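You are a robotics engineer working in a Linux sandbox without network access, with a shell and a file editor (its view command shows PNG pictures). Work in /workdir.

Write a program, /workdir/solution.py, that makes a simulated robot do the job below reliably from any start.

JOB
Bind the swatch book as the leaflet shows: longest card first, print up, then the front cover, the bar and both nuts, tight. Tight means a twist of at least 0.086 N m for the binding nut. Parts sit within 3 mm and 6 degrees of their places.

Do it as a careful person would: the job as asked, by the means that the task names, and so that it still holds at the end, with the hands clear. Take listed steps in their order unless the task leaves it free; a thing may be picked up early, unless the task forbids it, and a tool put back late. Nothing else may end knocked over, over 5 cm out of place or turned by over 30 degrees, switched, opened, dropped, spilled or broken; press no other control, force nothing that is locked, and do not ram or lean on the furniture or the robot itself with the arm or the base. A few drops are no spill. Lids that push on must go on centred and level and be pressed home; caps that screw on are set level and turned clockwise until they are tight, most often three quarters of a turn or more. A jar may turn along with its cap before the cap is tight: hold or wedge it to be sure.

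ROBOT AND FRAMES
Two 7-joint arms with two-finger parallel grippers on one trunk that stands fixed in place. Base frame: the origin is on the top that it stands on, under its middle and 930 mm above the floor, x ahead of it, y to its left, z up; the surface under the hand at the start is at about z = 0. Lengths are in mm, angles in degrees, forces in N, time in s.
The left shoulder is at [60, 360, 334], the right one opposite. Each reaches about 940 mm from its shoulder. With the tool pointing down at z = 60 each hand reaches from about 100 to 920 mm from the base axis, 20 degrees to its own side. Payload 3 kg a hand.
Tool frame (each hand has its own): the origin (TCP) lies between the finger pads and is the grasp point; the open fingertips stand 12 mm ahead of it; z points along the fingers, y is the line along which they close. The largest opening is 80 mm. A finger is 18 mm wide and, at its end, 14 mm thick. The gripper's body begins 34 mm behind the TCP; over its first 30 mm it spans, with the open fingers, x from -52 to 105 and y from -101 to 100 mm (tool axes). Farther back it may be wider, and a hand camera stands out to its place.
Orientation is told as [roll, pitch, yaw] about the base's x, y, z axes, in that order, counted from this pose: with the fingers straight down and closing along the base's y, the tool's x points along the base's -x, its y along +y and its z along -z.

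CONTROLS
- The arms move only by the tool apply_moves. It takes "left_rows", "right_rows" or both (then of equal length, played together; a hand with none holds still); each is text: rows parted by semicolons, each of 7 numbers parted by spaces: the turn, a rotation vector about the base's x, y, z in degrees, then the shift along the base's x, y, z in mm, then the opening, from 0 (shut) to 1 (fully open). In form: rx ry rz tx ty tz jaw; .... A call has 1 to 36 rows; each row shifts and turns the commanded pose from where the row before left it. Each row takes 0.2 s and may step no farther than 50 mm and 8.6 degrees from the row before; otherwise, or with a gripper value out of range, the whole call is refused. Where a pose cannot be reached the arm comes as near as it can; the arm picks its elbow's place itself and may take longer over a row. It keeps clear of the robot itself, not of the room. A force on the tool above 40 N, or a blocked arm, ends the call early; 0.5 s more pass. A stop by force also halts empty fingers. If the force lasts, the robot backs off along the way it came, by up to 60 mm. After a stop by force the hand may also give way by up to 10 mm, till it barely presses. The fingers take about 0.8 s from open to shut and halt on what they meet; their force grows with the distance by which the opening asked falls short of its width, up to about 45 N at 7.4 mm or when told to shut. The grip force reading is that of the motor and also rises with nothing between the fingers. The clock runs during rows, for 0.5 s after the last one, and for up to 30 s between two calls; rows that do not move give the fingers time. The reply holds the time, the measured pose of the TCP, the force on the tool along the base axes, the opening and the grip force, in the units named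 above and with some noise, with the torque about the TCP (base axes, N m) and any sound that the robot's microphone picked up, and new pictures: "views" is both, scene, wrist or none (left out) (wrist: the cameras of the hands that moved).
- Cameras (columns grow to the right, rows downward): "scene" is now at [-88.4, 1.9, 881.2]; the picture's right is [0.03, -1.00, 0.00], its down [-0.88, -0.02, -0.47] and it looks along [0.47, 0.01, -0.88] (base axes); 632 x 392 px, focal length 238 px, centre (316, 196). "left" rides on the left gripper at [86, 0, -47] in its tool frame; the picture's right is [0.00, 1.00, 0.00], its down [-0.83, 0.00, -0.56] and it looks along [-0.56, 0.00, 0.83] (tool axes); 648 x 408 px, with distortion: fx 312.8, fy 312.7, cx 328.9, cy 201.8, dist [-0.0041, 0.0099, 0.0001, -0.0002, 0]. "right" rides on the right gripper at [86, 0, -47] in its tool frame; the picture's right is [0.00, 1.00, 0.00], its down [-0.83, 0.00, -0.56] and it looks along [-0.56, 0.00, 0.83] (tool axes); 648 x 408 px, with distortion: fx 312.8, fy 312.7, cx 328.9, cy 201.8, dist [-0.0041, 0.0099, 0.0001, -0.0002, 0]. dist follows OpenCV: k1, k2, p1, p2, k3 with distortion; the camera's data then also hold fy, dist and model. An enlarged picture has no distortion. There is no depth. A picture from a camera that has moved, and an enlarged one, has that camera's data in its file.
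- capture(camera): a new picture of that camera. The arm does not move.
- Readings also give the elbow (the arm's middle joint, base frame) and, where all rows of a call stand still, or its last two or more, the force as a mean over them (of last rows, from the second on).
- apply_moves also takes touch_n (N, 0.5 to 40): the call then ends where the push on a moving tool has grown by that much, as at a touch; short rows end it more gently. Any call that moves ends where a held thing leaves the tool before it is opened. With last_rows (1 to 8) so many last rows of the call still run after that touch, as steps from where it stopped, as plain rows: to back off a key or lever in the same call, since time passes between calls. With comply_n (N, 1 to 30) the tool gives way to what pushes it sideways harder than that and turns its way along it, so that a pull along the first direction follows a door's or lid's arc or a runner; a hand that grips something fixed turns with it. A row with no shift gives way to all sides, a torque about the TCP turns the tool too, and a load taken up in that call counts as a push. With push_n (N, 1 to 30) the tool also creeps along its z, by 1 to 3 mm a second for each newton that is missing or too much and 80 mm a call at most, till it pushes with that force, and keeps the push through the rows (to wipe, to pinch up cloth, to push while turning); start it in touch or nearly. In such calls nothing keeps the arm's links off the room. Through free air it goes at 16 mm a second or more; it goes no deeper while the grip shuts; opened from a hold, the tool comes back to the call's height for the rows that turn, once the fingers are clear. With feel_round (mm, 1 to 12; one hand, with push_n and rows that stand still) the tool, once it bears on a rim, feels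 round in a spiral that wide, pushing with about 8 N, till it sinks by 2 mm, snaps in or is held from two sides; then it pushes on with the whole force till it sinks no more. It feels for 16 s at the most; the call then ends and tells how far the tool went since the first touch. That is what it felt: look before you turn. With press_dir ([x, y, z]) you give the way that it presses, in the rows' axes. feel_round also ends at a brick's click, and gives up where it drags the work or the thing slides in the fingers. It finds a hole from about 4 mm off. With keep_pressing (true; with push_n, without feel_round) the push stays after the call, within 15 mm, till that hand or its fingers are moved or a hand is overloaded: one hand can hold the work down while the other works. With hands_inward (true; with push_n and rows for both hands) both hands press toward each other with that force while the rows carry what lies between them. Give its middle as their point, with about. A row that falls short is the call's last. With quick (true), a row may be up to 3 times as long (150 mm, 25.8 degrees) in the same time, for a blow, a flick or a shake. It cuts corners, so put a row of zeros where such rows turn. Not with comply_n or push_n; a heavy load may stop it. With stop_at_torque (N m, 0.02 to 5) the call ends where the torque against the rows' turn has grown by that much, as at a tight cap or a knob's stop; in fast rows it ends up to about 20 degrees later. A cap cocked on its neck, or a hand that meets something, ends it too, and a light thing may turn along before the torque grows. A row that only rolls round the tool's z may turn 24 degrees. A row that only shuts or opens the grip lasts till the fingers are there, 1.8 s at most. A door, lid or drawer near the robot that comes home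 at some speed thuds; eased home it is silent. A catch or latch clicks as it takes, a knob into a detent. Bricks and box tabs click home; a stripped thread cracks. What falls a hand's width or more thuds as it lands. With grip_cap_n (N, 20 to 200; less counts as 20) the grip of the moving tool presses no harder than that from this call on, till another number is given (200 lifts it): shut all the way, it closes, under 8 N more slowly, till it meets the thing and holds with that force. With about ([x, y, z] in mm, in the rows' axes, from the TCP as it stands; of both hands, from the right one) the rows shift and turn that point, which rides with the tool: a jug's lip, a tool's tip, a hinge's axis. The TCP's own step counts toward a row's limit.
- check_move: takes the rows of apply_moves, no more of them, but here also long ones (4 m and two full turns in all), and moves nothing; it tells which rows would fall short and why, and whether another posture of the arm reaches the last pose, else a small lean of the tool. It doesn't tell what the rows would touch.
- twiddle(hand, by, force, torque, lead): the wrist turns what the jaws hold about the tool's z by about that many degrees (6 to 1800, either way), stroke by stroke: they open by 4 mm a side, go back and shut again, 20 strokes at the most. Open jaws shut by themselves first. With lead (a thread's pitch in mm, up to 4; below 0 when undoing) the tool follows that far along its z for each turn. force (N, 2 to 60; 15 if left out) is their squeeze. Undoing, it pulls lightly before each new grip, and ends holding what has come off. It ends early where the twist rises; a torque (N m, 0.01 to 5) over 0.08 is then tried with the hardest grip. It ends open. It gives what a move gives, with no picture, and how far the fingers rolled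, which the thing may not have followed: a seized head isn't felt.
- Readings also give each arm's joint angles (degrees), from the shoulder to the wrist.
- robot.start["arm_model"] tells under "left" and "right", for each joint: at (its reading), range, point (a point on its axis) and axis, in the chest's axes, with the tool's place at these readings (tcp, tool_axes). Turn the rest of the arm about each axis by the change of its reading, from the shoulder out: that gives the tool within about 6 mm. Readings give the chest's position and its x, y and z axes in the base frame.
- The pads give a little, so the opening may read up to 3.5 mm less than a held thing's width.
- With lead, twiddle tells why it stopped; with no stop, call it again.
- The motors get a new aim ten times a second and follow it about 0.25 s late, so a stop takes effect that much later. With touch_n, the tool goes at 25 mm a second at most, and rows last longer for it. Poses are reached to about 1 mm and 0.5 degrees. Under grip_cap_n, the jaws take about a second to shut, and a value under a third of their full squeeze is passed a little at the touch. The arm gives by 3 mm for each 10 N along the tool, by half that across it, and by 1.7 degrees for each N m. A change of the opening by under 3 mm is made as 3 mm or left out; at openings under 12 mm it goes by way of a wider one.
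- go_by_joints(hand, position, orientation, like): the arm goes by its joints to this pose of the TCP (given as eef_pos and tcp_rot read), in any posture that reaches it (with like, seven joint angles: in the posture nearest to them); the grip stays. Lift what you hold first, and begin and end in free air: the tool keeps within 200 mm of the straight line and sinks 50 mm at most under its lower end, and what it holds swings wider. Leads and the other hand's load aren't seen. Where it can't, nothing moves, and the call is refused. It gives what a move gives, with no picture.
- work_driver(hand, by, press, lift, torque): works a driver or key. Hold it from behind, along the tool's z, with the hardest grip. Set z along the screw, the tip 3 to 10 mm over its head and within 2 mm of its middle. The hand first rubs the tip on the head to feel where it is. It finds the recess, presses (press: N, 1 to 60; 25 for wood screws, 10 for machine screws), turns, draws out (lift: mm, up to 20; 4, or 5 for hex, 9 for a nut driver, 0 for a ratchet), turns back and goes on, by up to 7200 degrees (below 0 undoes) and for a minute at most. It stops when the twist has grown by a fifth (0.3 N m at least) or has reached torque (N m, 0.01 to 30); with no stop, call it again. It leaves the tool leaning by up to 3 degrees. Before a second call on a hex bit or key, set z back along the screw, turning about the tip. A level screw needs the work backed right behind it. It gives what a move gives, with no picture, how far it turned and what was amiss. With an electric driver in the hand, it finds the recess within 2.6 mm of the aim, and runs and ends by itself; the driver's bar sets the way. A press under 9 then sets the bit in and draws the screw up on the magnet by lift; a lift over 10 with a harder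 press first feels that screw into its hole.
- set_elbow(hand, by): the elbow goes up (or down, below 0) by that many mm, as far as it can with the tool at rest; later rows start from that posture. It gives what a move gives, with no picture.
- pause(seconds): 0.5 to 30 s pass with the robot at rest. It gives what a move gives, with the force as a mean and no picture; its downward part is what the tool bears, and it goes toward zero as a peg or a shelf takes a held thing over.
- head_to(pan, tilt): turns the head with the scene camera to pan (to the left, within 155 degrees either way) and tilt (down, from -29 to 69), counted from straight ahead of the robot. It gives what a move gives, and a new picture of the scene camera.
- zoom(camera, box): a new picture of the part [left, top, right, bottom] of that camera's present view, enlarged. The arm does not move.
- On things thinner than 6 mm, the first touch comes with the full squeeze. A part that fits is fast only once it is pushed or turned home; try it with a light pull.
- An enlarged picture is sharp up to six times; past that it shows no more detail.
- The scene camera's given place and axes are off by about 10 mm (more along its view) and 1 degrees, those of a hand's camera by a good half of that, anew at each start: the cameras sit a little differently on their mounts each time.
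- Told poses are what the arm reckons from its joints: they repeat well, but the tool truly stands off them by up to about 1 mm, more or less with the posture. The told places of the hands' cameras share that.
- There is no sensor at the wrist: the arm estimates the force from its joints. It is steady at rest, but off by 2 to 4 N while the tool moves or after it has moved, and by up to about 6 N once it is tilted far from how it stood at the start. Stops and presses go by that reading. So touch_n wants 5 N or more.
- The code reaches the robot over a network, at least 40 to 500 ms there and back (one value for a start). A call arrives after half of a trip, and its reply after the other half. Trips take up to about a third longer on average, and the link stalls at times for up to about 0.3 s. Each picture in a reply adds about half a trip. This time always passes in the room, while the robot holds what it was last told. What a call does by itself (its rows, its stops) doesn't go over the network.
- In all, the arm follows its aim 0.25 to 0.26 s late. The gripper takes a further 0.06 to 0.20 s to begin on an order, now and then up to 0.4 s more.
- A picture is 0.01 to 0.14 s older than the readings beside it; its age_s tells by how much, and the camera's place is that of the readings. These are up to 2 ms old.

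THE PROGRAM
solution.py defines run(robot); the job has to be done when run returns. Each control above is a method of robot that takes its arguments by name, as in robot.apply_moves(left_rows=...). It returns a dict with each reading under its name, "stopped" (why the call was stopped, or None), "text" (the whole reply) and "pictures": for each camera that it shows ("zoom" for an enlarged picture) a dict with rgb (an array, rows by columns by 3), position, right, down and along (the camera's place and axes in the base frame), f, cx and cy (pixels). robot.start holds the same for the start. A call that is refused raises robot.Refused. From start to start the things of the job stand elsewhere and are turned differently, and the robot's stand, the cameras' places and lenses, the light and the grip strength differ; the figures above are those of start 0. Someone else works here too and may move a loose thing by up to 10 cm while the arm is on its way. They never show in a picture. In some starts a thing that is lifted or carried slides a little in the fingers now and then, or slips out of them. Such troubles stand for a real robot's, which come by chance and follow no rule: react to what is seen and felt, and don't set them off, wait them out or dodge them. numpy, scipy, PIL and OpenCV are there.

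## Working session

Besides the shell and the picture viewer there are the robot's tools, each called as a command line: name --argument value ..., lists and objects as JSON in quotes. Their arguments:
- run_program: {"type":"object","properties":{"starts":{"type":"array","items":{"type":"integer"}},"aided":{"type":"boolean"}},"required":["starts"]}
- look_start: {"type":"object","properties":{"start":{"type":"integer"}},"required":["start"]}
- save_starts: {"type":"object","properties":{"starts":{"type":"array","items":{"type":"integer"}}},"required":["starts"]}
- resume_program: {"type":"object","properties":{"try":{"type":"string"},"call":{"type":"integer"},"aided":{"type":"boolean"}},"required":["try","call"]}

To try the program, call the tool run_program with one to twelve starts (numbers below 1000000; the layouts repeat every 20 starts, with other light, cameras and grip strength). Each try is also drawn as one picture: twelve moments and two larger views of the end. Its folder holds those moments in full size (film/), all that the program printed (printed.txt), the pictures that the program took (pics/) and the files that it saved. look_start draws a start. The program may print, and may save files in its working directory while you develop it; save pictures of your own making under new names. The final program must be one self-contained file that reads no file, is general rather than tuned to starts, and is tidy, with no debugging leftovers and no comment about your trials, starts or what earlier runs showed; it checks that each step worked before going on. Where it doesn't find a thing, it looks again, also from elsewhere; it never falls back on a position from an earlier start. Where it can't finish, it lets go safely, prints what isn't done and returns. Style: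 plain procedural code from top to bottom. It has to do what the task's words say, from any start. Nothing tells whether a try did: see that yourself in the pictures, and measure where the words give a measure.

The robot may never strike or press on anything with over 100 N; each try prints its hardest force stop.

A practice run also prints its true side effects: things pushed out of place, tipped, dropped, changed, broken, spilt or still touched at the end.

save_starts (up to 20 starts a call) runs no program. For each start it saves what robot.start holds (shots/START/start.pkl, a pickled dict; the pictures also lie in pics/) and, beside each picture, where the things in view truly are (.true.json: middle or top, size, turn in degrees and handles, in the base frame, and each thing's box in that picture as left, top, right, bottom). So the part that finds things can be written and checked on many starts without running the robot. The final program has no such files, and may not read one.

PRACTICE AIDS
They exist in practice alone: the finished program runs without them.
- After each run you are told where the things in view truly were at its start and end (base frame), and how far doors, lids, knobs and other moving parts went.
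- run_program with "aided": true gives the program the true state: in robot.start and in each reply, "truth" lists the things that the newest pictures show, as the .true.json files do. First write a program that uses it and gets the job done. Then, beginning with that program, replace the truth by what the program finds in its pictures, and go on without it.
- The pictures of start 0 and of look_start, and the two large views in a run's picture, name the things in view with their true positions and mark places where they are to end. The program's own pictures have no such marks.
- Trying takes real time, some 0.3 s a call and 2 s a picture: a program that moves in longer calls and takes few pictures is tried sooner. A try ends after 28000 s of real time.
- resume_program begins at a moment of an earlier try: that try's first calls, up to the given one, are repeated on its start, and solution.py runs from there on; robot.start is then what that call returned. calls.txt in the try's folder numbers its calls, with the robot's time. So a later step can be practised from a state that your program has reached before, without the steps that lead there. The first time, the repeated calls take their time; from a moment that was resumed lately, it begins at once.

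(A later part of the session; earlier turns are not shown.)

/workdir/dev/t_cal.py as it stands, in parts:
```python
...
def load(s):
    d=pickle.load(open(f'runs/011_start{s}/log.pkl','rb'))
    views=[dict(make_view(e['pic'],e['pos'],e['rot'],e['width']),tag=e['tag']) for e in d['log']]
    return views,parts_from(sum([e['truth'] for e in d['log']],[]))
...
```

```bash
cd /workdir && sed -n 520,680p src/b_move.py; cat dev/wrap.py; cat dev/drops2.py; ls runs | tail -8
```

```text
    frame = tool() @ held
    follow_board(robot)
    seek(robot, part, frame)


def slide_down(robot, part, held, target):
    """Lowers the held part along the posts, feeling its way where it catches.

    Once it is threaded the posts may tip it a little in the fingers, or hide its holes; in that
    case it is enough that the hand gets there.
    """
    threaded = (tool() @ held)[2, 3] < over_tips(part, target, -3)[2, 3]
    if not creep(robot, target @ inv(held)) and is_held(part):
        play(robot, [tool()] * 5, push_n=5, feel_round=2, press_dir=[0, 0, -1])
    seen = measure_held(robot, part, held)
    if seen is None:
        return threaded and is_held(part) and is_near(tool() @ held, target, 3, 3)
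    frame, slack = tool() @ seen, 2 if threaded else 1
    return frame[2, 3] < target[2, 3] + 2.5 * slack and tilt_of(frame) < 5 * slack


def thread(robot, part, held):
    """Carries the part to the posts and slides it on; if that fails, lays it down. Ends open."""
    seat = seat_of(part)
    for _ in range(6):
        seen = bring(robot, part, held, seat)
        if seen is None:
            break
        held = seen
        if not is_near(tool() @ held, over_tips(part, seat, CARRY_GAP[part.kind]), 2.5, 2):
            continue
        stages = [over_tips(part, seat, -7), release_pose(part, inv(held))]
        if stages[0][2, 3] < stages[1][2, 3] + 3:
            del stages[0]
        if all(slide_down(robot, part, held, stage) for stage in stages):
            set_opening(robot, opening_for(part))
            part.pose = raised(seat, NUT_TRAVEL if part.kind == "nut" else 0)
            return
        if not is_held(part):
            break
    lift(robot, part, held, 2 * CARRY_GAP[part.kind])
    lay_down(robot, part, held)


def is_on_posts(part):
    """Whether a flat part lies at its seat, or a nut stands on its post."""
    offset = inv(seat_of(part)) @ part.pose
    aside, height, turn = norm(offset[:2, 3]), offset[2, 3], abs(yaw_of(offset))
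    if part.kind == "nut":
        return aside < 4 and -2 < height < NUT_TRAVEL + 2 and tilt_of(offset) < 6
    if part.kind == "bar":
        turn = min(turn, 180 - turn)
    return aside < 2.2 and abs(height) < 2 and max(turn, tilt_of(offset)) < 3


def place(robot, part):
    """Gets the part onto the posts, taking it anew as often as it needs."""
    tows = 0
    for _ in range(14):
        if not find(robot, part):
            return False
        if is_on_posts(part):
            if part.kind == "card":
                offset = (part.pose - world.back.pose)[:2, 3]
                world.back.pose[:2, 3] += offset - np.clip(offset, -0.4, 0.4)
            return True
        grip, cost = choose_grip(part, part.pose)
        stroke = plan_tow(part, cost) if tows < 4 else None
        if stroke is not None:
            tow(robot, part, stroke)
            tows += 1
            continue
        if cost > 9 or len(part.failures) > 4:
            return False
        held = take(robot, part, grip)
        if held is not None and is_steady(grip):
            thread(robot, part, held)
        elif held is not None:
            lay_down(robot, part, held)
    return False


def screw_down(robot):
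    """Turns the nut under the hand for a while; True if it stopped at the full torque."""
    try:
        world.reply = robot.twiddle(hand="right", by=1800, force=40, torque=TORQUE, lead=LEAD)
    except robot.Refused:
        set_opening(robot, world.opening)
        return False
    return "torque asked for" in (world.reply["stopped"] or "")


def tighten(robot, part):
    """Screws the nut down; True once it has stopped at the full torque and sits on the bar."""
    seat = seat_of(part)
    grip = grips(part)[0]
    world.opening = opening_for(part)
    resisted = False
    for _ in range(9):
        guess = raised(seat, part.pose[2, 3] - seat[2, 3])
        view = look_from(robot, raised(guess @ grip, HOVER))
        frame = best_fit(view, part, [guess, seat, raised(seat, NUT_TRAVEL / 2)], [ON_POST])
        if frame is None:
            if not place(robot, part):
                return False
            continue
        part.pose = frame
        height = frame[2, 3] - seat[2, 3]
        if resisted and height < 1.5:
            return True
        arrived = creep(robot, raised(seat, max(0, height)) @ grip, grip_cap_n=200)
        resisted = arrived and screw_down(robot)
    return False


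# ---------------------------------------------------------------- the job

def bind(robot):
    """Fits the parts in order; a nut is done only when it is still tight with both on."""
    if not (park_left_hand(robot) and survey(robot)):
        return
    nuts = [part for part in world.parts if part.kind == "nut"]
    for part in world.parts:
        if not place(robot, part) or (part.kind == "nut" and not tighten(robot, part)):
            return
        part.done = part.kind != "nut"
    for part in nuts:
        part.done = tighten(robot, part)


def withdraw(robot):
    """Sets down whatever the hand still holds, and takes the hand up and clear."""
    if world.opening == 0:
        creep(robot, raised(tool(), BOARD_TOP + 13 - tool()[2, 3]))
        set_opening(robot, min(FULL_OPENING, world.reply["right_grip_width"] + 12))
    unwind_wrist(robot)
    play(robot, path(tool(), raised(tool(), max(0, 250 - tool()[2, 3]))))


def run(robot):
    world.reply = robot.start
    world.opening = FULL_OPENING
    world.mount = told_mount(robot.start)
    world.zone = pose((370, 0, BOARD_TOP))
    world.board = np.array(BOARD_COLOUR)
    world.tall = np.zeros((0, 3))
    world.back, world.parts = make_kit()
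    for step in (bind, withdraw):
        try:
            step(robot)
        except robot.Refused as refusal:
            print("The robot refused a call:", refusal)
    left = [part.name for part in world.parts if not part.done]
    print("Not done: " + ", ".join(left) if left else "The book is bound and both nuts are tight.")


# ======== development wrapper
import pickle, time as _time
np.set_printoptions(precision=1, suppress=True, linewidth=200)
_LOG = []; _T = open('trace.txt', 'w')
def _p(*a): print(*a, file=_T, flush=True)
def _f(m):
    if m is None: return 'None'
    e = Rotation.from_matrix(m[:3, :3] if m[2, 2] > 0 else (m @ pose(turn=(0, 180, 0)))[:3, :3]).as_euler('xyz', degrees=True)
    return f'{m[:3,3]} {e}'
class _Proxy:
    def __init__(s, r): s.r = r; s.start = r.start; s.Refused = r.Refused; s.seen = {}
    def __getattr__(s, name):
        def call(**k):
            o = getattr(s.r, name)(**k)
            d = {a: b for a, b in o.items() if a != 'text'}
            if 'right' in (o.get('pictures') or {}):
                pic = dict(o['pictures']['right']); pic['rgb'] = cv2.imencode('.png', np.asarray(pic['rgb']))[1]; d['pictures'] = {'right': pic}
            _LOG.append((name, k, d))
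            n = sum(len(v.split(';')) for a, v in k.items() if a.endswith('rows'))
            snd = [l for l in o['text'].split('\n') if 'sound' in l or 'hear' in l or 'rolled' in l or 'first touch' in l]
            if 'right_eef_pos' in o:
                _p(f"#{len(_LOG)} {o['time_s']:.1f} {name[:7]} {n or ''}", {a: b for a, b in k.items() if not a.endswith('rows') and a not in ('camera','hand')} or '', o['right_eef_pos'], o['right_tcp_rot'], 'F', o['right_force'], 'w', o['right_grip_width'], (o['stopped'] or '')[:110], snd or '')
            else: _p(f'#{len(_LOG)}', name, list(o))
            world.truth = o.get('truth') or getattr(world, 'truth', [])
            return o
        return call
def _truth(part):
    n = part.name.replace(' card', ' sample card')
    return ' '.join(f"T{t['centre']} {t['yaw']} {t.get('tilt')}" for t in getattr(world, 'truth', []) if t['name'] == n or (part.kind in ('nut', 'bar') and part.kind in t['name']))
def _wrap(name, fmt):
    g = globals(); f = g[name]
    def w(*a, **k):
        t = _time.process_time(); o = f(*a, **k); s = fmt(o, *a)
        if s != '-': _p('   ', name, s, f'({_time.process_time()-t:.1f}s)')
        return o
    g[name] = w
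_mid = lambda p, o: _f(None if o is None else o @ middle_of(p))
_wrap('track', lambda o, v, p, *a: f'{p.name} {_mid(p,o)} {_truth(p)}')
_wrap('hunt', lambda o, v, p, *a: f'{p.name} {_mid(p,o)} {_truth(p)}')
_wrap('choose_grip', lambda o, p, f, *a: f'{_f(o[0])} cost {o[1]:.2f}' if f is p.pose else '-')
_wrap('tow', lambda o, r, p, *a: f'TOWED {p.name} {_mid(p,p.pose)}')
_wrap('follow_board', lambda o, r: f'{_f(world.back.pose)}')
_wrap('lay_down', lambda o, r, p, h: f'LAID {p.name} {_mid(p,p.pose)}')
_wrap('measure_held', lambda o, r, p, h: _f(None if o is None else inv(o)))
_wrap('calibrate', lambda o, v: o)
_wrap('place', lambda o, r, p: f'=========== {p.name} {o} book {_f(world.back.pose)}')
_wrap('tighten', lambda o, r, p: f'=========== {p.name} {o} {_f(p.pose)} {_truth(p)}')
_run = run
def run(robot):
    p = _Proxy(robot)
    try: _run(p)
    except _Stop: pass
    finally:
        pickle.dump(dict(log=_LOG, start=robot.start, world=dict(world.__dict__)), open('log.pkl', 'wb'))
        print('calls', len(_LOG), 'time', _LOG[-1][2].get('time_s'))
class _Stop(Exception): pass
# practice only: lets go of cards on the way to the posts, to exercise the recovery; no tightening
_dropped = []
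_thread = thread
def thread(robot, part, held):
    world.cur = part
    try: return _thread(robot, part, held)
    finally: world.cur = None
_lay = lay_down
def lay_down(robot, part, held):
    world.cur = None
    return _lay(robot, part, held)
_play = play
def play(robot, frames, **o):
    cur = getattr(world, 'cur', None)
    if cur is None or world.opening != 0 or norm((frames[-1] - frames[0])[:2, 3]) < 60 or cur.name in _dropped or not cur.drop:
        return _play(robot, frames, **o)
    _dropped.append(cur.name); rng = world.rng; wide = min(80, span_of(cur) + 8)
    aside = np.array([abs((inv(world.back.pose) @ f)[1, 3]) for f in frames])
    d = rng.uniform(12, 100) if rng.random() < 0.8 else rng.uniform(0, aside[0])
    d = min(d, aside[0] - 1); k = int(np.argmax(aside < d))
    if rng.random() < 0.6:
        t = (aside[k - 1] - d) / (aside[k - 1] - aside[k]); goal = frames[k].copy(); goal[:3, 3] = frames[k - 1][:3, 3] + t * (frames[k] - frames[k - 1])[:3, 3]
        _play(robot, frames[:k] + [goal]); _p('DROP', cur.name, f'still at {d:.0f}')
        robot.apply_moves(right_rows=';'.join([f'0 0 0 0 0 0 {wide / 80}'] * 3))
    else:
        _p('DROP', cur.name, f'moving at {aside[k - 1]:.0f}')
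        robot.apply_moves(right_rows=';'.join(rows_of(frames[:k], 0) + rows_of(frames[k - 1:], wide)))
    world.reply = robot.apply_moves(right_rows=f'0 0 0 0 0 0 {span_of(cur) * 0.6 / 80}', views='wrist')
    _p('DROPPED', _truth(cur), 'book', world.back.pose[:2, 3])
    return False
def bind(robot):
    world.rng = np.random.default_rng(int(robot.start['pictures']['right']['rgb'].sum() % 100000))
    first = int(world.rng.choice([0, 1, 1, 2, 3, 4, 5, 5, 6]))
    if not (park_left_hand(robot) and survey(robot)): return
    for k, part in enumerate(world.parts[:8]):
        if world.reply['time_s'] > 290 + 12 * first: break
        part.drop = k >= first
        part.done = place(robot, part)
        if not part.done:
            for later in world.parts[k + 1:]: later.seat = raised(later.seat, -3)
047_start196
047_start197
047_start198
047_start199
047_start200
047_start201
047_start202
047_start203
```

```bash
cd /workdir && cat dev/s_place.py dev/s_drag.py dev/mkstub.py dev/rp.py; cat dev/t_fall.py
```

```text
def bind(robot):
    _restore(1); part = world.parts[1]; world.opening = 60
    seek(robot, part, pose((334, 63, 15)) @ inv(middle_of(part))); _p('START', _rel(part))
    place(robot, part)
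def withdraw(robot): pass
def _drag(robot, part, goals, x, opening, push):
    world.opening = opening
    hold = pose((x, 0, 0)) @ hand_at((0, 0, 12), -90)
    flat = level_at(part.pose, (part.pose @ pose((x, 0, 0)))[2, 3])
    frames = [g @ hold for g in [flat] + [level_at(g, flat[2, 3]) for g in goals]]
    travel(robot, raised(frames[0], HOVER))
    creep(robot, raised(frames[0], 2))
    play(robot, [tool()] * 4, push_n=push)
    fine = [frames[0]]
    for a, b in zip(frames, frames[1:]):
        n = int(max(norm((b - a)[:3, 3]) / 6, abs(yaw_of(inv(a) @ b)) / 2)) + 1
        fine += [pose(a[:3, 3] + t * (b - a)[:3, 3], t * turn_of(b @ inv(a))) @ pose(turn=turn_of(a)) for t in np.linspace(0, 1, n + 1)[1:]]
    play(robot, fine, push_n=push)
    creep(robot, raised(tool(), HOVER))
    world.opening = 60
    seek(robot, part, goals[-1])
    _p('WANTED', _f(inv(world.back.pose) @ goals[-1] @ middle_of(part)), 'GOT', _rel(part))
def bind(robot):
    _restore(1); part = world.parts[1]; world.opening = 60
    seek(robot, part, pose((334, 63, 15)) @ inv(middle_of(part))); _p('START', _rel(part))
    B = world.back.pose; M = inv(middle_of(part))
    at = lambda x, y, yaw=0: B @ pose((x, y, 0), (0, 0, yaw)) @ M
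    _drag(robot, part, [at(-37, 65), at(-10, 65)], -37, 40, 6)
    _drag(robot, part, [at(-10, 68), at(40, 68)], -60, 40, 4)
    _drag(robot, part, [at(40, 63, 2), at(-80, 65)], -60, 40, 9)
def withdraw(robot): pass
"""writes dev/_state.py: the surveyed world of a try, for resumed practice runs"""
import sys,pickle,zlib,base64,numpy as np
run=sys.argv[1]; st=pickle.load(open(f'/workdir/dev/state_{run}.pkl','rb'))
L=lambda a: None if a is None else np.asarray(a).tolist()
st={k:([L(x) for x in v] if isinstance(v,list) else L(v.astype(int) if k=='tall' else v)) for k,v in st.items()}
open('/workdir/dev/_state.py','w').write(f'''
import zlib, base64
_ST = pickle.loads(zlib.decompress(base64.b64decode({base64.b64encode(zlib.compress(pickle.dumps(st)))!r})))
def _restore(done):
    A = lambda a: None if a is None else np.array(a, float)
    world.mount, world.zone, world.board, world.tall, world.back.pose = (A(_ST[k]) for k in ('mount', 'zone', 'board', 'tall', 'back'))
    for k, (p, a, h) in enumerate(zip(world.parts, _ST['poses'], _ST['homes'])):
        p.pose, p.home = A(a), A(h)
        if k < done: p.pose, p.done = seat_of(p), True
def told_mount(reply): return np.array(_ST['mount'])
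def _rel(p): return _f(inv(world.back.pose) @ p.pose @ middle_of(p)) if p.pose is not None else None
''')
"""offline helpers on logged tries"""
import sys,pickle,time,os,re
os.system("cd /workdir; cat src/a_head.py src/b_move.py > /tmp/sol.py"); sys.path.insert(0,"/tmp")
from sol import *
import sol
np.set_printoptions(precision=2,suppress=True,linewidth=200)
def load(run):
    d=pickle.load(open(f'/workdir/runs/{run}/log.pkl','rb'))
    w=d['world']; world.mount=w['mount']; world.zone=w['zone']; world.tall=w['tall']
    world.back,world.parts=make_kit(); world.back.pose=w['back'].pose
    world.board=np.array(BOARD_COLOUR); [vw(d,n) for n in (3,9)]
    return d
def rep(d,n):
    r=dict(d['log'][n-1][2]); pic=dict(r['pictures']['right']); pic['rgb']=cv2.imdecode(pic['rgb'],1); r['pictures']={'right':pic}; return r
def vw(d,n):
    r=rep(d,n); v=make_view(r); v.rgb=r['pictures']['right']['rgb']; v.truth=r.get('truth',[]); v.n=n; return v
def part_named(n): return next(p for p in [world.back]+world.parts if p.name.startswith(n))
def true_pose(v,p,near=None):
    n=p.name.replace(' card',' sample card')
    ts=[t for t in v.truth if t['name']==n or (p.kind in('nut','bar') and p.kind in t['name'])]
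    if not ts: return None
    t=ts[0] if near is None else min(ts,key=lambda t:norm(np.array(t['centre'][:2])-near[:2]))
    return pose(np.array(t['centre'])+(0,0,p.thick/2),(0,0,0 if p.kind=='nut' else t['yaw']+90))@inv(middle_of(p))
PAL=np.uint8([(170,160,140),(60,55,50),(110,90,80),(200,150,90),(150,110,0),(130,140,170),(0,0,0),(255,0,0),(0,60,255),(0,200,0),(255,255,255),(160,0,220),(255,130,0),(255,255,0)])
def overlay(v,p=None,frame=None,k=1.5,reach=3,labels=False):
    rgb=PAL[v.labels]*v.clear[...,None] if labels else v.rgb
    im=cv2.resize(np.ascontiguousarray(rgb[...,::-1]),None,fx=k,fy=k,interpolation=cv2.INTER_CUBIC)
    if frame is not None:
        t=trace_edges(v,p,frame,reach)
        for q in project(v,carry(frame,t.points)): cv2.circle(im,tuple(np.round((q+.5)*k-.5).astype(int)),1,(255,255,0),-1)
        for q in t.pixels: cv2.circle(im,tuple(np.round((q+.5)*k-.5).astype(int)),1,(0,0,255),-1)
    cv2.putText(im,f'#{v.n}',(3,18),0,.6,(0,255,255),2)
    return im
def sheet(ims,cols,out='/tmp/m.png'):
    while len(ims)%cols: ims.append(0*ims[0])
    cv2.imwrite(out,np.vstack([np.hstack(ims[i:i+cols]) for i in range(0,len(ims),cols)]))
def gap(one, other):
    step = inv(one) @ other
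    return norm(step[:3, 3]), norm(turn_of(step))
"""rough landing poses of a card let go on its way, and whether the planner has a grip or a tow"""
import sys; sys.path.insert(0,'/workdir/dev')
from ortho import *
from scipy.optimize import linprog
def settle(part,mid,yaw,low):
    pts=np.vstack([low,carry(world.back.pose,world.back.posts)])
    def rest(mid,c=1):
        F=pose((*mid,0),(0,0,yaw)); q=carry(inv(F),pts); L=length_of(part)/2; W=24*c
        q=q[(abs(q[:,0])<L)&(abs(q[:,1])<W)]
        q=np.vstack([q,[(a*L,b*W,BOARD_TOP) for a in(-1,1) for b in (-1,1)]])
        r=linprog([1,0,0],A_ub=-np.column_stack([np.ones(len(q)),q[:,:2]]),b_ub=-q[:,2],bounds=[(None,None)]*3)
        return F,r.x
    mid=np.array(mid,float); F,(h,sx,sy)=rest(mid)
    for _ in range(40):
        if abs(sy)<0.55: break
        m2=mid-np.sign(sy)*2*F[:2,1]; F2,x2=rest(m2)
        if x2[0]>h+0.01: break
        mid,F,(h,sx,sy)=m2,F2,x2
    n=np.array([-sx,-sy,1]); n/=norm(n); ex=np.array([1,0,sx]); ex/=norm(ex)
    R=np.eye(4); R[:3,:3]=np.column_stack([ex,np.cross(n,ex),n]); R[2,3]=h
    return F@R@pose((0,0,part.thick))@inv(middle_of(part))
def scene(run,k):
    set_state(run)
    for p in world.parts[:k]: p.pose,p.done=seat_of(p),True
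    return world.parts[k]
def rel(p,f):
    o=inv(world.back.pose)@f@middle_of(p); e=Rotation.from_matrix(o[:3,:3]).as_euler('xyz',degrees=True); return f'{o[:3,3].round(0)} {e.round(0)}'
if __name__=='__main__':
    run=sys.argv[1]; rng=np.random.default_rng(int(sys.argv[2])); N=int(sys.argv[3]); tally={'grip':0,'tow':0,'iffy':0,'none':0}
    for k in range(8):
        for t in (np.arange(N)+rng.random(N))/N:
            p=scene(run,k); a=p.home[:2,3]; b=(seat_of(p)@middle_of(p))[:2,3]
            low=low_things(p); p.pose=settle(p,a+t*(b-a)+rng.normal(0,3,2),rng.normal(0,4),low)
            t0=time.process_time(); g,c=choose_grip(p,p.pose); s=plan_tow(p,c) if c>2.5 else None
            kind='grip' if c<=2.5 else 'tow' if s is not None else 'iffy' if c<=9 else 'none'; tally[kind]+=1
            if kind!='grip': print(p.name.ljust(12),f'{t:.2f}',rel(p,p.pose),f'cost {c:.1f}',kind,'' if s is None else [carry(inv(world.back.pose),f[:3,3])[:2].round(0).tolist() for f in s],f'{time.process_time()-t0:.1f}s',flush=True)
    print(tally)
```

```bash
cd /workdir/runs && for d in 047_*; do grep -H "push_n': 9" $d/trace.txt | cut -c1-260; done
```

```text
047_start192/trace.txt:#92 171.8 apply_m 11 {'push_n': 9.0} [422.6, -129.2, 34.5] [0.6, 0.1, 0.8] F [-2.9, -2.3, 6.7] w 0.0  
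047_start192/trace.txt:#103 193.5 apply_m 14 {'push_n': 9.0} [471.8, -129.0, 28.8] [-0.2, 0.2, 1.4] F [-3.9, -3.0, 5.7] w 0.0  
047_start193/trace.txt:#51 95.7 apply_m 22 {'push_n': 9.0} [211.5, -57.8, 23.2] [-0.3, 0.0, 89.9] F [7.7, -5.2, 7.2] w 0.0  
047_start193/trace.txt:#92 166.8 apply_m 16 {'push_n': 9.0} [228.4, 70.4, 26.3] [0.0, -0.1, -0.5] F [3.7, -1.6, 8.5] w 0.0  
047_start193/trace.txt:#103 195.5 apply_m 11 {'push_n': 9.0} [205.8, 70.9, 26.1] [0.4, -0.1, -0.5] F [2.9, -3.0, 11.2] w 0.0  
047_start193/trace.txt:#158 295.9 apply_m 18 {'push_n': 9.0} [215.1, -56.8, 26.3] [0.0, -0.2, -0.3] F [5.1, -1.6, 8.8] w 0.0  
047_start193/trace.txt:#169 318.5 apply_m 22 {'push_n': 9.0} [346.6, -56.9, 26.5] [0.0, 0.0, 89.5] F [-3.2, -3.4, 2.2] w 0.0 stopped in row 10 (right hand): the force on the tool passed its limit at 40 N (the readings are from after th 
047_start193/trace.txt:#179 339.7 apply_m 19 {'push_n': 9.0} [341.0, -57.1, 26.5] [0.1, -0.1, 89.4] F [-1.5, -1.7, -2.4] w 1.9 stopped in row 2 (right hand): the force on the tool passed its limit at 40 N (the readings are from after the 
047_start193/trace.txt:#189 362.6 apply_m 19 {'push_n': 9.0} [346.9, -56.3, 27.3] [0.0, -0.1, 89.6] F [1.1, -1.2, 1.1] w 0.0 stopped in row 8 (right hand): the force on the tool passed its limit at 40 N (the readings are from after the 
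047_start194/trace.txt:#78 146.6 apply_m 20 {'push_n': 9.0} [482.2, -39.2, 27.2] [-0.1, 0.1, -0.1] F [-4.2, -1.4, 6.7] w 0.0  
047_start194/trace.txt:#99 184.5 apply_m 15 {'push_n': 9.0} [478.8, -54.1, 27.0] [-0.2, 0.0, -0.1] F [0.4, 0.7, -0.2] w 0.0 stopped in row 10 (right hand): the force on the tool passed its limit at 40 N (the readings are from after th 
047_start194/trace.txt:#154 302.8 apply_m 20 {'push_n': 9.0} [213.0, 66.5, 23.5] [0.0, 0.2, -0.2] F [0.8, 0.0, -0.1] w 0.0  
047_start194/trace.txt:#164 323.0 apply_m 12 {'push_n': 9.0} [231.7, 64.3, 26.3] [0.1, -0.2, 0.2] F [0.6, -0.6, 1.9] w 0.0 stopped in row 10 (right hand): the force on the tool passed its limit at 40 N (the readings are from after th 
047_start194/trace.txt:#174 352.1 apply_m 11 {'push_n': 9.0} [204.2, 66.8, 25.9] [0.3, -0.4, -0.1] F [4.7, -1.7, 9.3] w 0.0  
047_start195/trace.txt:#123 229.8 apply_m 11 {'push_n': 9.0} [413.8, -158.4, 26.2] [0.0, 0.1, 89.6] F [-9.0, -1.6, 20.6] w 0.0  
047_start196/trace.txt:#124 221.4 apply_m 21 {'push_n': 9.0} [299.0, 14.0, 26.4] [-0.1, -0.3, 0.2] F [0.4, 0.5, -0.2] w 0.0 stopped in row 10 (right hand): the force on the tool passed its limit at 40 N (the readings are from after th 
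047_start196/trace.txt:#134 241.1 apply_m 20 {'push_n': 9.0} [298.9, 13.5, 26.2] [-0.2, -0.1, 0.5] F [1.9, -1.3, -2.8] w 0.0 stopped in row 8 (right hand): the force on the tool passed its limit at 40 N (the readings are from after the 
047_start196/trace.txt:#144 263.6 apply_m 20 {'push_n': 9.0} [218.1, 16.0, 23.0] [-0.1, -0.3, 0.1] F [10.9, -5.6, 10.1] w 0.0  
047_start196/trace.txt:#155 286.5 apply_m 20 {'push_n': 9.0} [303.8, 13.0, 25.8] [-0.2, 0.2, 0.3] F [0.4, -1.7, -0.5] w 0.0 stopped in row 8 (right hand): the force on the tool passed its limit at 40 N (the readings are from after the 
047_start196/trace.txt:#181 346.2 apply_m 24 {'push_n': 9.0} [219.6, 17.2, 22.8] [0.2, -0.3, 0.4] F [5.6, 0.3, 3.8] w 0.0  
047_start196/trace.txt:#195 383.1 apply_m 14 {'push_n': 9.0} [217.0, 1.1, 27.6] [0.1, 0.0, 2.4] F [1.7, -1.3, 5.4] w 0.0  
047_start197/trace.txt:#61 108.3 apply_m 15 {'push_n': 9.0} [250.0, 18.6, 26.6] [0.0, -0.2, 0.2] F [-0.3, -1.2, 0.8] w 0.0 stopped in row 13 (right hand): the force on the tool passed its limit at 40 N (the readings are from after th 
047_start197/trace.txt:#71 130.7 apply_m 11 {'push_n': 9.0} [228.3, 19.6, 26.1] [0.4, -0.2, -0.2] F [4.2, -2.0, 10.2] w 0.6  
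047_start197/trace.txt:#82 151.8 apply_m 11 {'push_n': 9.0} [202.1, 20.1, 25.8] [0.0, -0.4, -0.2] F [2.0, -2.7, 10.0] w 0.0  
047_start197/trace.txt:#136 249.6 apply_m 20 {'push_n': 9.0} [482.0, -83.2, 27.2] [0.1, 0.2, 0.1] F [-4.5, 0.5, 7.6] w 0.0  
047_start198/trace.txt:#47 91.9 apply_m 16 {'push_n': 9.0} [229.6, 42.8, 26.7] [-0.1, -0.5, 0.5] F [-1.6, -0.3, 0.2] w 0.0 stopped in row 16 (right hand): the force on the tool passed its limit at 40 N (the readings are from after th 
047_start198/trace.txt:#57 121.2 apply_m 11 {'push_n': 9.0} [204.1, 42.6, 26.4] [0.4, -0.5, 0.3] F [2.5, 1.6, 8.8] w 0.0  
047_start198/trace.txt:#112 221.5 apply_m 14 {'push_n': 9.0} [225.1, 154.5, 29.1] [0.2, -0.2, 0.2] F [3.8, -0.1, 6.8] w 0.0  
047_start198/trace.txt:#167 324.7 apply_m 17 {'push_n': 9.0} [213.9, 43.6, 26.4] [0.1, -0.5, 0.2] F [2.3, -0.6, 9.6] w 0.0  
047_start198/trace.txt:#178 350.9 apply_m 22 {'push_n': 9.0} [335.7, 37.6, 26.7] [-0.1, -0.1, 90.4] F [-0.8, 0.0, -0.3] w 0.0 stopped in row 2 (right hand): the force on the tool passed its limit at 40 N (the readings are from after the 
047_start198/trace.txt:#188 381.8 apply_m 22 {'push_n': 9.0} [444.4, 42.9, 26.7] [-0.1, 0.1, 90.5] F [-5.3, -0.5, 8.6] w 0.0  
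047_start198/trace.txt:#199 406.3 apply_m 20 {'push_n': 9.0} [503.6, 41.9, 26.7] [-0.1, 0.0, -0.4] F [-1.9, 0.1, 0.1] w 0.0 stopped in row 18 (right hand): the force on the tool passed its limit at 40 N (the readings are from after th 
047_start199/trace.txt:#105 220.9 apply_m 15 {'push_n': 9.0} [224.3, 70.2, 31.3] [0.4, -0.3, -0.2] F [4.2, -1.5, 7.8] w 0.0  
047_start199/trace.txt:#136 297.1 apply_m 11 {'push_n': 9.0} [194.8, 70.0, 28.0] [0.1, -0.1, -0.2] F [1.4, -1.4, 2.1] w 0.0  
047_start200/trace.txt:#170 339.5 apply_m 17 {'push_n': 9.0} [428.6, 66.0, 26.5] [-0.3, -0.1, -89.9] F [-0.2, 0.0, -0.2] w 0.0 stopped in row 9 (right hand): the force on the tool passed its limit at 40 N (the readings are from after the 
047_start200/trace.txt:#180 365.7 apply_m 14 {'push_n': 9.0} [474.6, 67.5, 26.2] [0.0, 0.1, -89.6] F [-5.5, 0.3, 8.6] w 0.0  
047_start200/trace.txt:#191 391.1 apply_m 11 {'push_n': 9.0} [499.9, 68.5, 26.5] [0.1, 0.0, 0.2] F [-5.2, -0.6, 8.2] w 0.8  
047_start201/trace.txt:#153 278.0 apply_m 13 {'push_n': 9.0} [472.2, 18.9, 26.6] [0.1, 0.2, 0.0] F [-2.2, 0.7, 2.4] w 0.0 stopped in row 12 (right hand): the force on the tool passed its limit at 40 N (the readings are from after th 
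047_start201/trace.txt:#177 324.9 apply_m 16 {'push_n': 9.0} [531.8, 19.0, 26.3] [0.1, 0.1, 0.5] F [-5.3, 1.8, 7.5] w 0.0  
047_start202/trace.txt:#62 124.2 apply_m 15 {'push_n': 9.0} [229.0, 68.9, 26.7] [0.1, -0.1, 0.2] F [4.3, -1.8, 7.1] w 0.0  
047_start202/trace.txt:#73 157.5 apply_m 11 {'push_n': 9.0} [204.1, 69.5, 26.4] [0.3, -0.3, 0.2] F [4.3, -0.3, 8.1] w 0.0  
047_start202/trace.txt:#131 278.9 apply_m 18 {'push_n': 9.0} [217.1, -57.2, 27.7] [0.2, -0.3, -0.2] F [3.2, -0.7, 7.1] w 0.0  
047_start202/trace.txt:#142 306.7 apply_m 22 {'push_n': 9.0} [434.5, -58.8, 26.7] [0.0, 0.0, 89.5] F [-0.8, -0.5, 2.3] w 0.0 stopped in row 22 (right hand): the force on the tool passed its limit at 40 N (the readings are from after th 
047_start202/trace.txt:#152 334.8 apply_m 20 {'push_n': 9.0} [228.3, -55.3, 23.8] [-0.2, -0.2, 88.8] F [7.4, -0.6, 6.9] w 0.0  
047_start202/trace.txt:#163 359.7 apply_m 20 {'push_n': 9.0} [307.2, -57.0, 27.1] [-0.1, 0.2, 0.2] F [0.0, -0.6, -0.1] w 0.0 stopped in row 7 (right hand): the force on the tool passed its limit at 40 N (the readings are from after the 
047_start203/trace.txt:#109 192.8 apply_m 21 {'push_n': 9.0} [214.7, 69.6, 27.4] [0.0, -0.2, 0.3] F [2.8, 0.0, 9.0] w 0.0  
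047_start203/trace.txt:#120 223.2 apply_m 12 {'push_n': 9.0} [213.1, 68.1, 26.6] [-0.2, -0.1, 0.7] F [-0.8, -0.2, 8.3] w 0.0 stopped in row 12 (right hand): the force on the tool passed its limit at 40 N (the readings are from after th 
047_start203/trace.txt:#174 333.7 apply_m 19 {'push_n': 9.0} [237.5, 75.2, 23.5] [0.1, -0.2, 0.5] F [8.8, 0.5, 7.8] w 0.0  
047_start203/trace.txt:#185 356.9 apply_m 15 {'push_n': 9.0} [239.4, 75.6, 26.5] [-0.2, -0.1, 0.0] F [5.0, -0.3, 7.6] w 0.0  
047_start203/trace.txt:#196 387.2 apply_m 11 {'push_n': 9.0} [212.9, 76.0, 26.3] [0.4, -0.3, -0.1] F [6.7, 1.3, 9.4] w 0.0  
```

```bash
cd /workdir/runs && grep -n -B6 -A8 "push_n': 9" 047_start196/trace.txt | cut -c1-230 | head -90
```

```text
187-#120 211.6 apply_m 6  [416.2, 5.3, 87.1] [-0.1, 20.0, 0.2] F [1.2, -2.1, 0.4] w 59.5  
188-#121 212.4 apply_m 1 {'views': 'wrist'} [416.0, 5.1, 87.0] [-0.1, 19.9, 0.2] F [1.2, -2.1, 0.2] w 59.5  
189-    track white card [359.2   4.8  15.3] [-5.7 -0.2  0.3] T[359.0, 5.0, 15.0] -90.0 6 (0.1s)
190-    choose_grip [30.  -0.8  7.6] [ 6.1 19.9  2.1] cost 13.64 (0.1s)
191-#122 215.9 apply_m 5  [312.4, 4.1, 91.7] [0.1, 0.0, 0.1] F [1.1, -1.2, -0.5] w 15.7  
192-#123 218.9 apply_m 2 {'touch_n': 8.0} [312.2, 4.3, 29.8] [0.0, 0.0, 0.1] F [0.6, -0.7, 0.0] w 0.0  
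193:#124 221.4 apply_m 21 {'push_n': 9.0} [299.0, 14.0, 26.4] [-0.1, -0.3, 0.2] F [0.4, 0.5, -0.2] w 0.0 stopped in row 10 (right hand): the force on the tool passed its limit at 40 N (the readings are from after th 
194-#125 224.6 apply_m 2 {'touch_n': 8.0} [299.5, 13.8, 90.6] [-0.1, -0.4, 0.2] F [2.4, 0.1, -2.3] w 0.0  
195-#126 226.4 apply_m 5  [381.6, -46.3, 119.5] [0.1, 0.1, -0.2] F [-0.8, 0.9, -1.1] w 59.8  
196-#127 227.2 apply_m 1 {'views': 'wrist'} [381.4, -46.1, 119.3] [0.0, -0.1, -0.3] F [-0.7, 0.8, -1.1] w 59.8  
197-    track green card [340.  -46.6  23.4] [-0.  -0.2  0.3] T[340.0, -46.0, 23.0] -90.0 0 (0.0s)
198-    follow_board [371.7 -46.   15. ] [0.  0.  0.1] (0.1s)
199-#128 228.8 apply_m 4  [346.1, 14.1, 149.4] [0.2, 15.1, 0.0] F [0.5, -2.7, -1.8] w 59.8  
200-#129 229.6 apply_m 1 {'views': 'wrist'} [346.3, 14.4, 149.6] [0.3, 15.1, 0.0] F [0.6, -2.3, -1.7] w 59.8  
201-    hunt white card [353.2  15.2  13.3] [ 0.  -0.   5.3] T[353.0, 16.0, 13.0] -85.0 0 (1.2s)
--
204-#130 232.6 apply_m 5  [410.2, 20.2, 87.0] [0.2, 20.0, 5.5] F [2.1, -1.2, -2.4] w 59.8  
205-#131 233.5 apply_m 1 {'views': 'wrist'} [409.9, 20.0, 87.0] [0.1, 20.0, 5.4] F [2.0, -1.2, -2.3] w 59.8  
206-    track white card [353.1  15.4  13.1] [-0.  -0.1  5.2] T[353.0, 16.0, 13.0] -85.0 0 (0.1s)
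207-    choose_grip [30. -0. 10.] [ 0. 20.  0.] cost 14.13 (0.1s)
208-#132 235.8 apply_m 3  [306.4, 11.7, 89.5] [0.2, -0.1, -0.2] F [1.3, 0.4, -1.3] w 34.8  
209-#133 238.9 apply_m 2 {'touch_n': 8.0} [306.4, 10.8, 26.6] [-0.3, 0.0, 0.6] F [0.5, -1.5, 0.2] w 0.0  
210:#134 241.1 apply_m 20 {'push_n': 9.0} [298.9, 13.5, 26.2] [-0.2, -0.1, 0.5] F [1.9, -1.3, -2.8] w 0.0 stopped in row 8 (right hand): the force on the tool passed its limit at 40 N (the readings are from after the 
211-#135 244.3 apply_m 2 {'touch_n': 8.0} [298.7, 13.1, 89.9] [-0.2, -0.2, 0.5] F [1.5, -2.9, -1.8] w 0.0  
212-#136 246.2 apply_m 5  [382.7, -46.4, 118.3] [0.0, 0.1, 0.0] F [0.2, -0.9, -0.9] w 60.1  
213-#137 247.0 apply_m 1 {'views': 'wrist'} [382.4, -46.1, 118.3] [0.0, 0.0, 0.0] F [0.0, -0.9, -0.9] w 60.1  
214-    track green card [340.  -46.6  23.3] [-0.  -0.2  0.3] T[340.0, -45.0, 23.0] -90.0 0 (0.0s)
215-    follow_board [371.7 -46.   15. ] [0.  0.  0.1] (0.1s)
216-#138 248.7 apply_m 4  [345.0, 18.3, 150.6] [-0.2, 15.1, -0.2] F [1.1, -2.9, -0.7] w 60.1  
217-#139 249.7 apply_m 1 {'views': 'wrist'} [345.4, 18.0, 150.6] [-0.1, 15.1, -0.2] F [1.2, -2.9, -0.7] w 60.1  
218-    hunt white card [352.1  18.5  13.4] [ 0.  -0.   7.2] T[352.0, 19.0, 13.0] -83.0 0 (1.2s)
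--
221-#140 252.7 apply_m 5  [397.3, 23.7, 87.5] [0.3, 20.1, 7.4] F [1.6, -2.2, -1.2] w 60.1  
222-#141 253.5 apply_m 1 {'views': 'wrist'} [397.0, 23.6, 87.2] [0.3, 20.0, 7.4] F [1.4, -2.2, -1.7] w 60.1  
223-    track white card [352.3  18.4  13.4] [ 0.  -0.1  7.2] T[352.0, 19.0, 13.0] -83.0 0 (0.1s)
224-    choose_grip [18.  0. 10.] [-0. 20. -0.] cost 11.69 (0.1s)
225-#142 255.9 apply_m 3  [305.6, 12.8, 89.0] [0.0, -0.1, 0.1] F [2.2, -0.1, -1.3] w 30.9  
226-#143 259.0 apply_m 2 {'touch_n': 8.0} [305.9, 12.5, 27.6] [0.1, -0.1, 0.1] F [0.6, -1.6, 0.3] w 0.0  
227:#144 263.6 apply_m 20 {'push_n': 9.0} [218.1, 16.0, 23.0] [-0.1, -0.3, 0.1] F [10.9, -5.6, 10.1] w 0.0  
228-#145 266.8 apply_m 2 {'touch_n': 8.0} [214.8, 16.3, 83.4] [0.0, -0.2, 0.1] F [0.9, -1.5, -0.4] w 0.0  
229-#146 267.6 apply_m 1 {'touch_n': 8.0} [217.7, 16.1, 87.4] [0.0, -0.2, 0.1] F [0.4, -1.3, 0.2] w 0.0  
230-#147 269.8 apply_m 7  [381.7, -47.0, 118.8] [-0.2, 0.2, 0.2] F [0.3, 0.9, -1.1] w 59.8  
231-#148 270.6 apply_m 1 {'views': 'wrist'} [381.8, -45.9, 118.6] [-0.2, 0.1, 0.1] F [0.2, 0.8, -1.3] w 59.8  
232-    track green card [339.9 -46.3  23.3] [-0.  -0.2  0.3] T[340.0, -45.0, 23.0] -90.0 0 (0.0s)
233-    follow_board [371.7 -46.   15. ] [0.  0.  0.1] (0.1s)
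234-#149 273.3 apply_m 6  [265.7, 21.4, 149.3] [-0.2, 14.8, -0.1] F [1.1, -3.5, 0.3] w 59.8  
235-#150 274.1 apply_m 1 {'views': 'wrist'} [265.7, 21.4, 149.4] [-0.1, 14.8, -0.1] F [1.0, -3.5, 0.3] w 59.8  
--
239-#151 277.5 apply_m 7  [396.2, 24.8, 88.1] [0.1, 20.4, 6.7] F [1.4, -0.5, -1.2] w 59.8  
240-#152 279.1 apply_m 1 {'views': 'wrist'} [395.4, 24.7, 87.8] [0.1, 20.3, 6.7] F [1.7, -0.7, -1.3] w 59.8  
241-    track white card [351.9  19.1  13.2] [-0.  -0.   6.9] T[352.0, 20.0, 13.0] -83.0 0 (0.1s)
242-    choose_grip [18. -0. 10.] [ 0. 20.  0.] cost 9.75 (0.1s)
243-#153 281.3 apply_m 3  [305.2, 14.3, 90.3] [0.2, -0.2, 0.3] F [1.4, -0.2, -0.9] w 30.0  
244-#154 284.4 apply_m 2 {'touch_n': 8.0} [305.2, 13.1, 26.5] [-0.2, 0.2, 0.2] F [0.6, -0.2, 0.7] w 0.0  
245:#155 286.5 apply_m 20 {'push_n': 9.0} [303.8, 13.0, 25.8] [-0.2, 0.2, 0.3] F [0.4, -1.7, -0.5] w 0.0 stopped in row 8 (right hand): the force on the tool passed its limit at 40 N (the readings are from after the 
246-#156 289.6 apply_m 2 {'touch_n': 8.0} [303.4, 13.4, 90.3] [-0.2, 0.2, 0.3] F [0.1, -1.0, -1.7] w 0.0  
247-#157 291.4 apply_m 5  [382.2, -46.9, 118.3] [0.0, -0.1, -0.1] F [1.6, -0.3, -1.3] w 59.7  
248-#158 292.2 apply_m 1 {'views': 'wrist'} [381.8, -46.6, 118.3] [0.0, -0.2, -0.1] F [1.6, -0.1, -1.3] w 59.7  
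249-    track green card [339.7 -46.4  23.4] [-0.  -0.3  0.3] T[340.0, -45.0, 23.0] -90.0 0 (0.0s)
250-    follow_board [371.7 -46.   15. ] [0.  0.  0.1] (0.1s)
251-#159 293.9 apply_m 4  [350.6, 18.7, 149.7] [-0.3, 15.0, -0.2] F [0.2, -2.9, -0.4] w 59.7  
252-#160 294.7 apply_m 1 {'views': 'wrist'} [350.6, 18.6, 149.7] [-0.1, 15.1, -0.2] F [0.1, -2.9, -0.4] w 59.7  
253-    hunt white card [351.8  19.   13.3] [ 0.  -0.   6.8] T[352.0, 20.0, 13.0] -83.0 0 (1.3s)
--
287-#177 329.1 apply_m 26  [298.7, -22.5, 90.3] [0.1, 19.2, -178.1] F [-0.3, -1.2, -1.3] w 59.5  
288-#178 329.9 apply_m 1 {'views': 'wrist'} [298.8, -22.5, 90.1] [0.1, 19.2, -178.1] F [-0.3, -1.3, -1.3] w 59.5  
289-    track purple card [350.8 -21.4  26.4] [-27.8   0.6   2. ] T[351.0, -21.0, 25.0] -88.0 28 (0.0s)
290-    choose_grip [-73.9   0.6  -1.1] [-29.3  17.6 170.4] cost 37.78 (0.4s)
291-#179 338.0 apply_m 25  [307.6, -23.1, 102.5] [-0.2, 0.3, 0.0] F [1.9, -0.8, -1.0] w 0.0  
292-#180 340.8 apply_m 2 {'touch_n': 8.0} [309.5, -22.6, 48.0] [0.3, -0.1, 0.3] F [2.5, -2.2, -1.3] w 0.0  
293:#181 346.2 apply_m 24 {'push_n': 9.0} [219.6, 17.2, 22.8] [0.2, -0.3, 0.4] F [5.6, 0.3, 3.8] w 0.0  
294-#182 349.4 apply_m 2 {'touch_n': 8.0} [218.4, 17.1, 86.0] [0.2, -0.2, 0.3] F [1.3, 0.2, -1.3] w 0.0  
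295-#183 351.4 apply_m 7  [382.6, -46.5, 118.5] [0.0, 0.1, 0.1] F [1.4, -1.7, -0.6] w 60.5  
296-#184 352.2 apply_m 1 {'views': 'wrist'} [382.1, -46.6, 118.3] [-0.1, -0.1, 0.0] F [1.5, -1.7, -0.6] w 60.5  
297-    track green card [339.6 -47.1  23.7] [-0.  -0.2  0.5] T[340.0, -46.0, 23.0] -90.0 0 (0.0s)
298-    follow_board [371.7 -46.   15. ] [0.  0.  0.1] (0.1s)
299-#185 354.3 apply_m 6  [261.6, 19.2, 149.9] [-0.1, 14.8, -0.2] F [0.6, -1.3, -1.0] w 60.5  
300-#186 355.2 apply_m 1 {'views': 'wrist'} [261.6, 19.1, 149.9] [-0.1, 14.8, -0.2] F [0.5, -1.3, -1.0] w 60.5  
301-    hunt purple card [310.1   3.2  14.2] [-0.  -0.1  2.4] T[307.0, 4.0, 16.0] -88.0 1 (1.0s)
--
311-#191 372.8 apply_m 5  [257.0, 1.1, 89.0] [0.2, 0.2, 2.3] F [-0.6, -1.0, -1.5] w 60.5  
312-#192 373.6 apply_m 1 {'views': 'wrist'} [256.8, 1.2, 89.3] [0.1, 0.2, 2.3] F [-0.7, -0.9, -1.7] w 60.5  
313-    track purple card [308.9   3.5  16.2] [-0.1 -0.   2.2] T[307.0, 4.0, 16.0] -88.0 1 (0.0s)
314-    choose_grip [-74.  -0.  10.] [ 0.1 -0.  -0. ] cost 8.06 (0.0s)
315-#193 376.6 apply_m 1  [267.0, 1.6, 92.1] [0.1, -0.3, 2.3] F [0.0, -0.6, -1.8] w 39.6  
316-#194 379.7 apply_m 2 {'touch_n': 8.0} [266.5, 1.8, 29.7] [0.0, 0.2, 2.3] F [0.7, 0.5, -1.2] w 0.0  
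317:#195 383.1 apply_m 14 {'push_n': 9.0} [217.0, 1.1, 27.6] [0.1, 0.0, 2.4] F [1.7, -1.3, 5.4] w 0.0  
318-#196 386.3 apply_m 2 {'touch_n': 8.0} [216.4, -0.1, 88.8] [0.1, 0.0, 2.4] F [-0.4, 0.4, -2.5] w 0.0  
319-#197 387.1 apply_m 1 {'touch_n': 8.0} [217.7, 1.3, 91.2] [0.1, 0.0, 2.4] F [-0.4, 0.3, -1.6] w 0.0  
320-#198 389.2 apply_m 7  [380.9, -46.3, 119.0] [0.0, 0.1, -0.1] F [1.2, -1.8, -0.1] w 60.1  
```

```bash
cd /workdir/runs && python3 - <<'E'
import pickle,glob
for d in sorted(glob.glob('047_*')):
    L=pickle.load(open(d+'/log.pkl','rb'))['log']
    for i,(n,k,o) in enumerate(L):
        if o.get('stopped') and 'limit' in o['stopped']:
            print(d,i+1,o['stopped'][:300], o['right_wrist_torque'], o['right_gripper_force'], o['right_grip_width'])
print(L[120][2].keys())
E
ls 047_start196; sed -n 120,126p 047_start196/calls.txt | cut -c1-900
```

```text
047_start193 169 stopped in row 10 (right hand): the force on the tool passed its limit at 40 N (the readings are from after the stop); the commanded pose is now the measured one [0.23, -0.35, 0.09] 0.5 0.0
047_start193 179 stopped in row 2 (right hand): the force on the tool passed its limit at 40 N (the readings are from after the stop); the commanded pose is now the measured one [0.05, -0.32, 0.03] 0.1 1.9
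047_start193 189 stopped in row 8 (right hand): the force on the tool passed its limit at 40 N (the readings are from after the stop); the commanded pose is now the measured one [0.21, 0.0, 0.22] 0.2 0.0
047_start194 99 stopped in row 10 (right hand): the force on the tool passed its limit at 40 N (the readings are from after the stop); the commanded pose is now the measured one [-0.04, -0.12, 0.04] 0.1 0.0
047_start194 164 stopped in row 10 (right hand): the force on the tool passed its limit at 40 N (the readings are from after the stop); the commanded pose is now the measured one [0.04, 0.07, 0.0] 0.1 0.0
047_start196 124 stopped in row 10 (right hand): the force on the tool passed its limit at 40 N (the readings are from after the stop); the commanded pose is now the measured one [-0.15, -0.15, 0.04] 0.2 0.0
047_start196 134 stopped in row 8 (right hand): the force on the tool passed its limit at 40 N (the readings are from after the stop); the commanded pose is now the measured one [-0.09, 0.2, -0.06] 0.1 0.0
047_start196 155 stopped in row 8 (right hand): the force on the tool passed its limit at 40 N (the readings are from after the stop); the commanded pose is now the measured one [-0.09, -0.1, -0.01] 0.1 0.0
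047_start197 61 stopped in row 13 (right hand): the force on the tool passed its limit at 40 N (the readings are from after the stop); the commanded pose is now the measured one [0.22, -0.12, 0.08] 0.1 0.0
047_start197 155 stopped in row 2 (right hand): the force on the tool passed its limit at 40 N (the readings are from after the stop); the commanded pose is now the measured one [0.0, 0.0, -0.06] 0.1 59.6
047_start198 47 stopped in row 16 (right hand): the force on the tool passed its limit at 40 N (the readings are from after the stop); the commanded pose is now the measured one [0.19, -0.06, 0.0] 0.0 0.0
047_start198 178 stopped in row 2 (right hand): the force on the tool passed its limit at 40 N (the readings are from after the stop); the commanded pose is now the measured one [0.08, 0.06, 0.05] 0.1 0.0
047_start198 199 stopped in row 18 (right hand): the force on the tool passed its limit at 40 N (the readings are from after the stop); the commanded pose is now the measured one [-0.03, -0.13, -0.1] 0.1 0.0
047_start200 170 stopped in row 9 (right hand): the force on the tool passed its limit at 40 N (the readings are from after the stop); the commanded pose is now the measured one [-0.06, -0.05, 0.14] 0.0 0.0
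047_start201 153 stopped in row 12 (right hand): the force on the tool passed its limit at 40 N (the readings are from after the stop); the commanded pose is now the measured one [-0.23, -0.03, 0.14] 0.8 0.0
047_start202 142 stopped in row 22 (right hand): the force on the tool passed its limit at 40 N (the readings are from after the stop); the commanded pose is now the measured one [-0.17, -0.05, -0.04] 0.1 0.0
047_start202 163 stopped in row 7 (right hand): the force on the tool passed its limit at 40 N (the readings are from after the stop); the commanded pose is now the measured one [0.12, -0.08, -0.07] 0.1 0.0
047_start203 120 stopped in row 12 (right hand): the force on the tool passed its limit at 40 N (the readings are from after the stop); the commanded pose is now the measured one [-0.52, 0.12, 0.13] 0.1 0.0
dict_keys(['stopped', 'time_s', 'left_eef_pos', 'left_tcp_rot', 'left_force', 'left_wrist_torque', 'left_grip_width', 'left_gripper_force', 'left_joint angles', 'left_elbow', 'right_eef_pos', 'right_tcp_rot', 'right_force', 'right_wrist_torque', 'right_grip_width', 'right_gripper_force', 'right_joint angles', 'right_elbow', "right joints allow a turn about the tool's z of", 'chest position', 'chest axes', 'head pan, tilt', 'stops so far', 'truth', 'pictures'])
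calls.txt
film
film.png
log.pkl
pics
printed.txt
solution.py
trace.txt
120 211.6 s apply_moves
121 212.4 s apply_moves
122 215.9 s apply_moves
123 218.9 s apply_moves
124 221.4 s apply_moves
125 224.6 s apply_moves
126 226.4 s apply_moves
```

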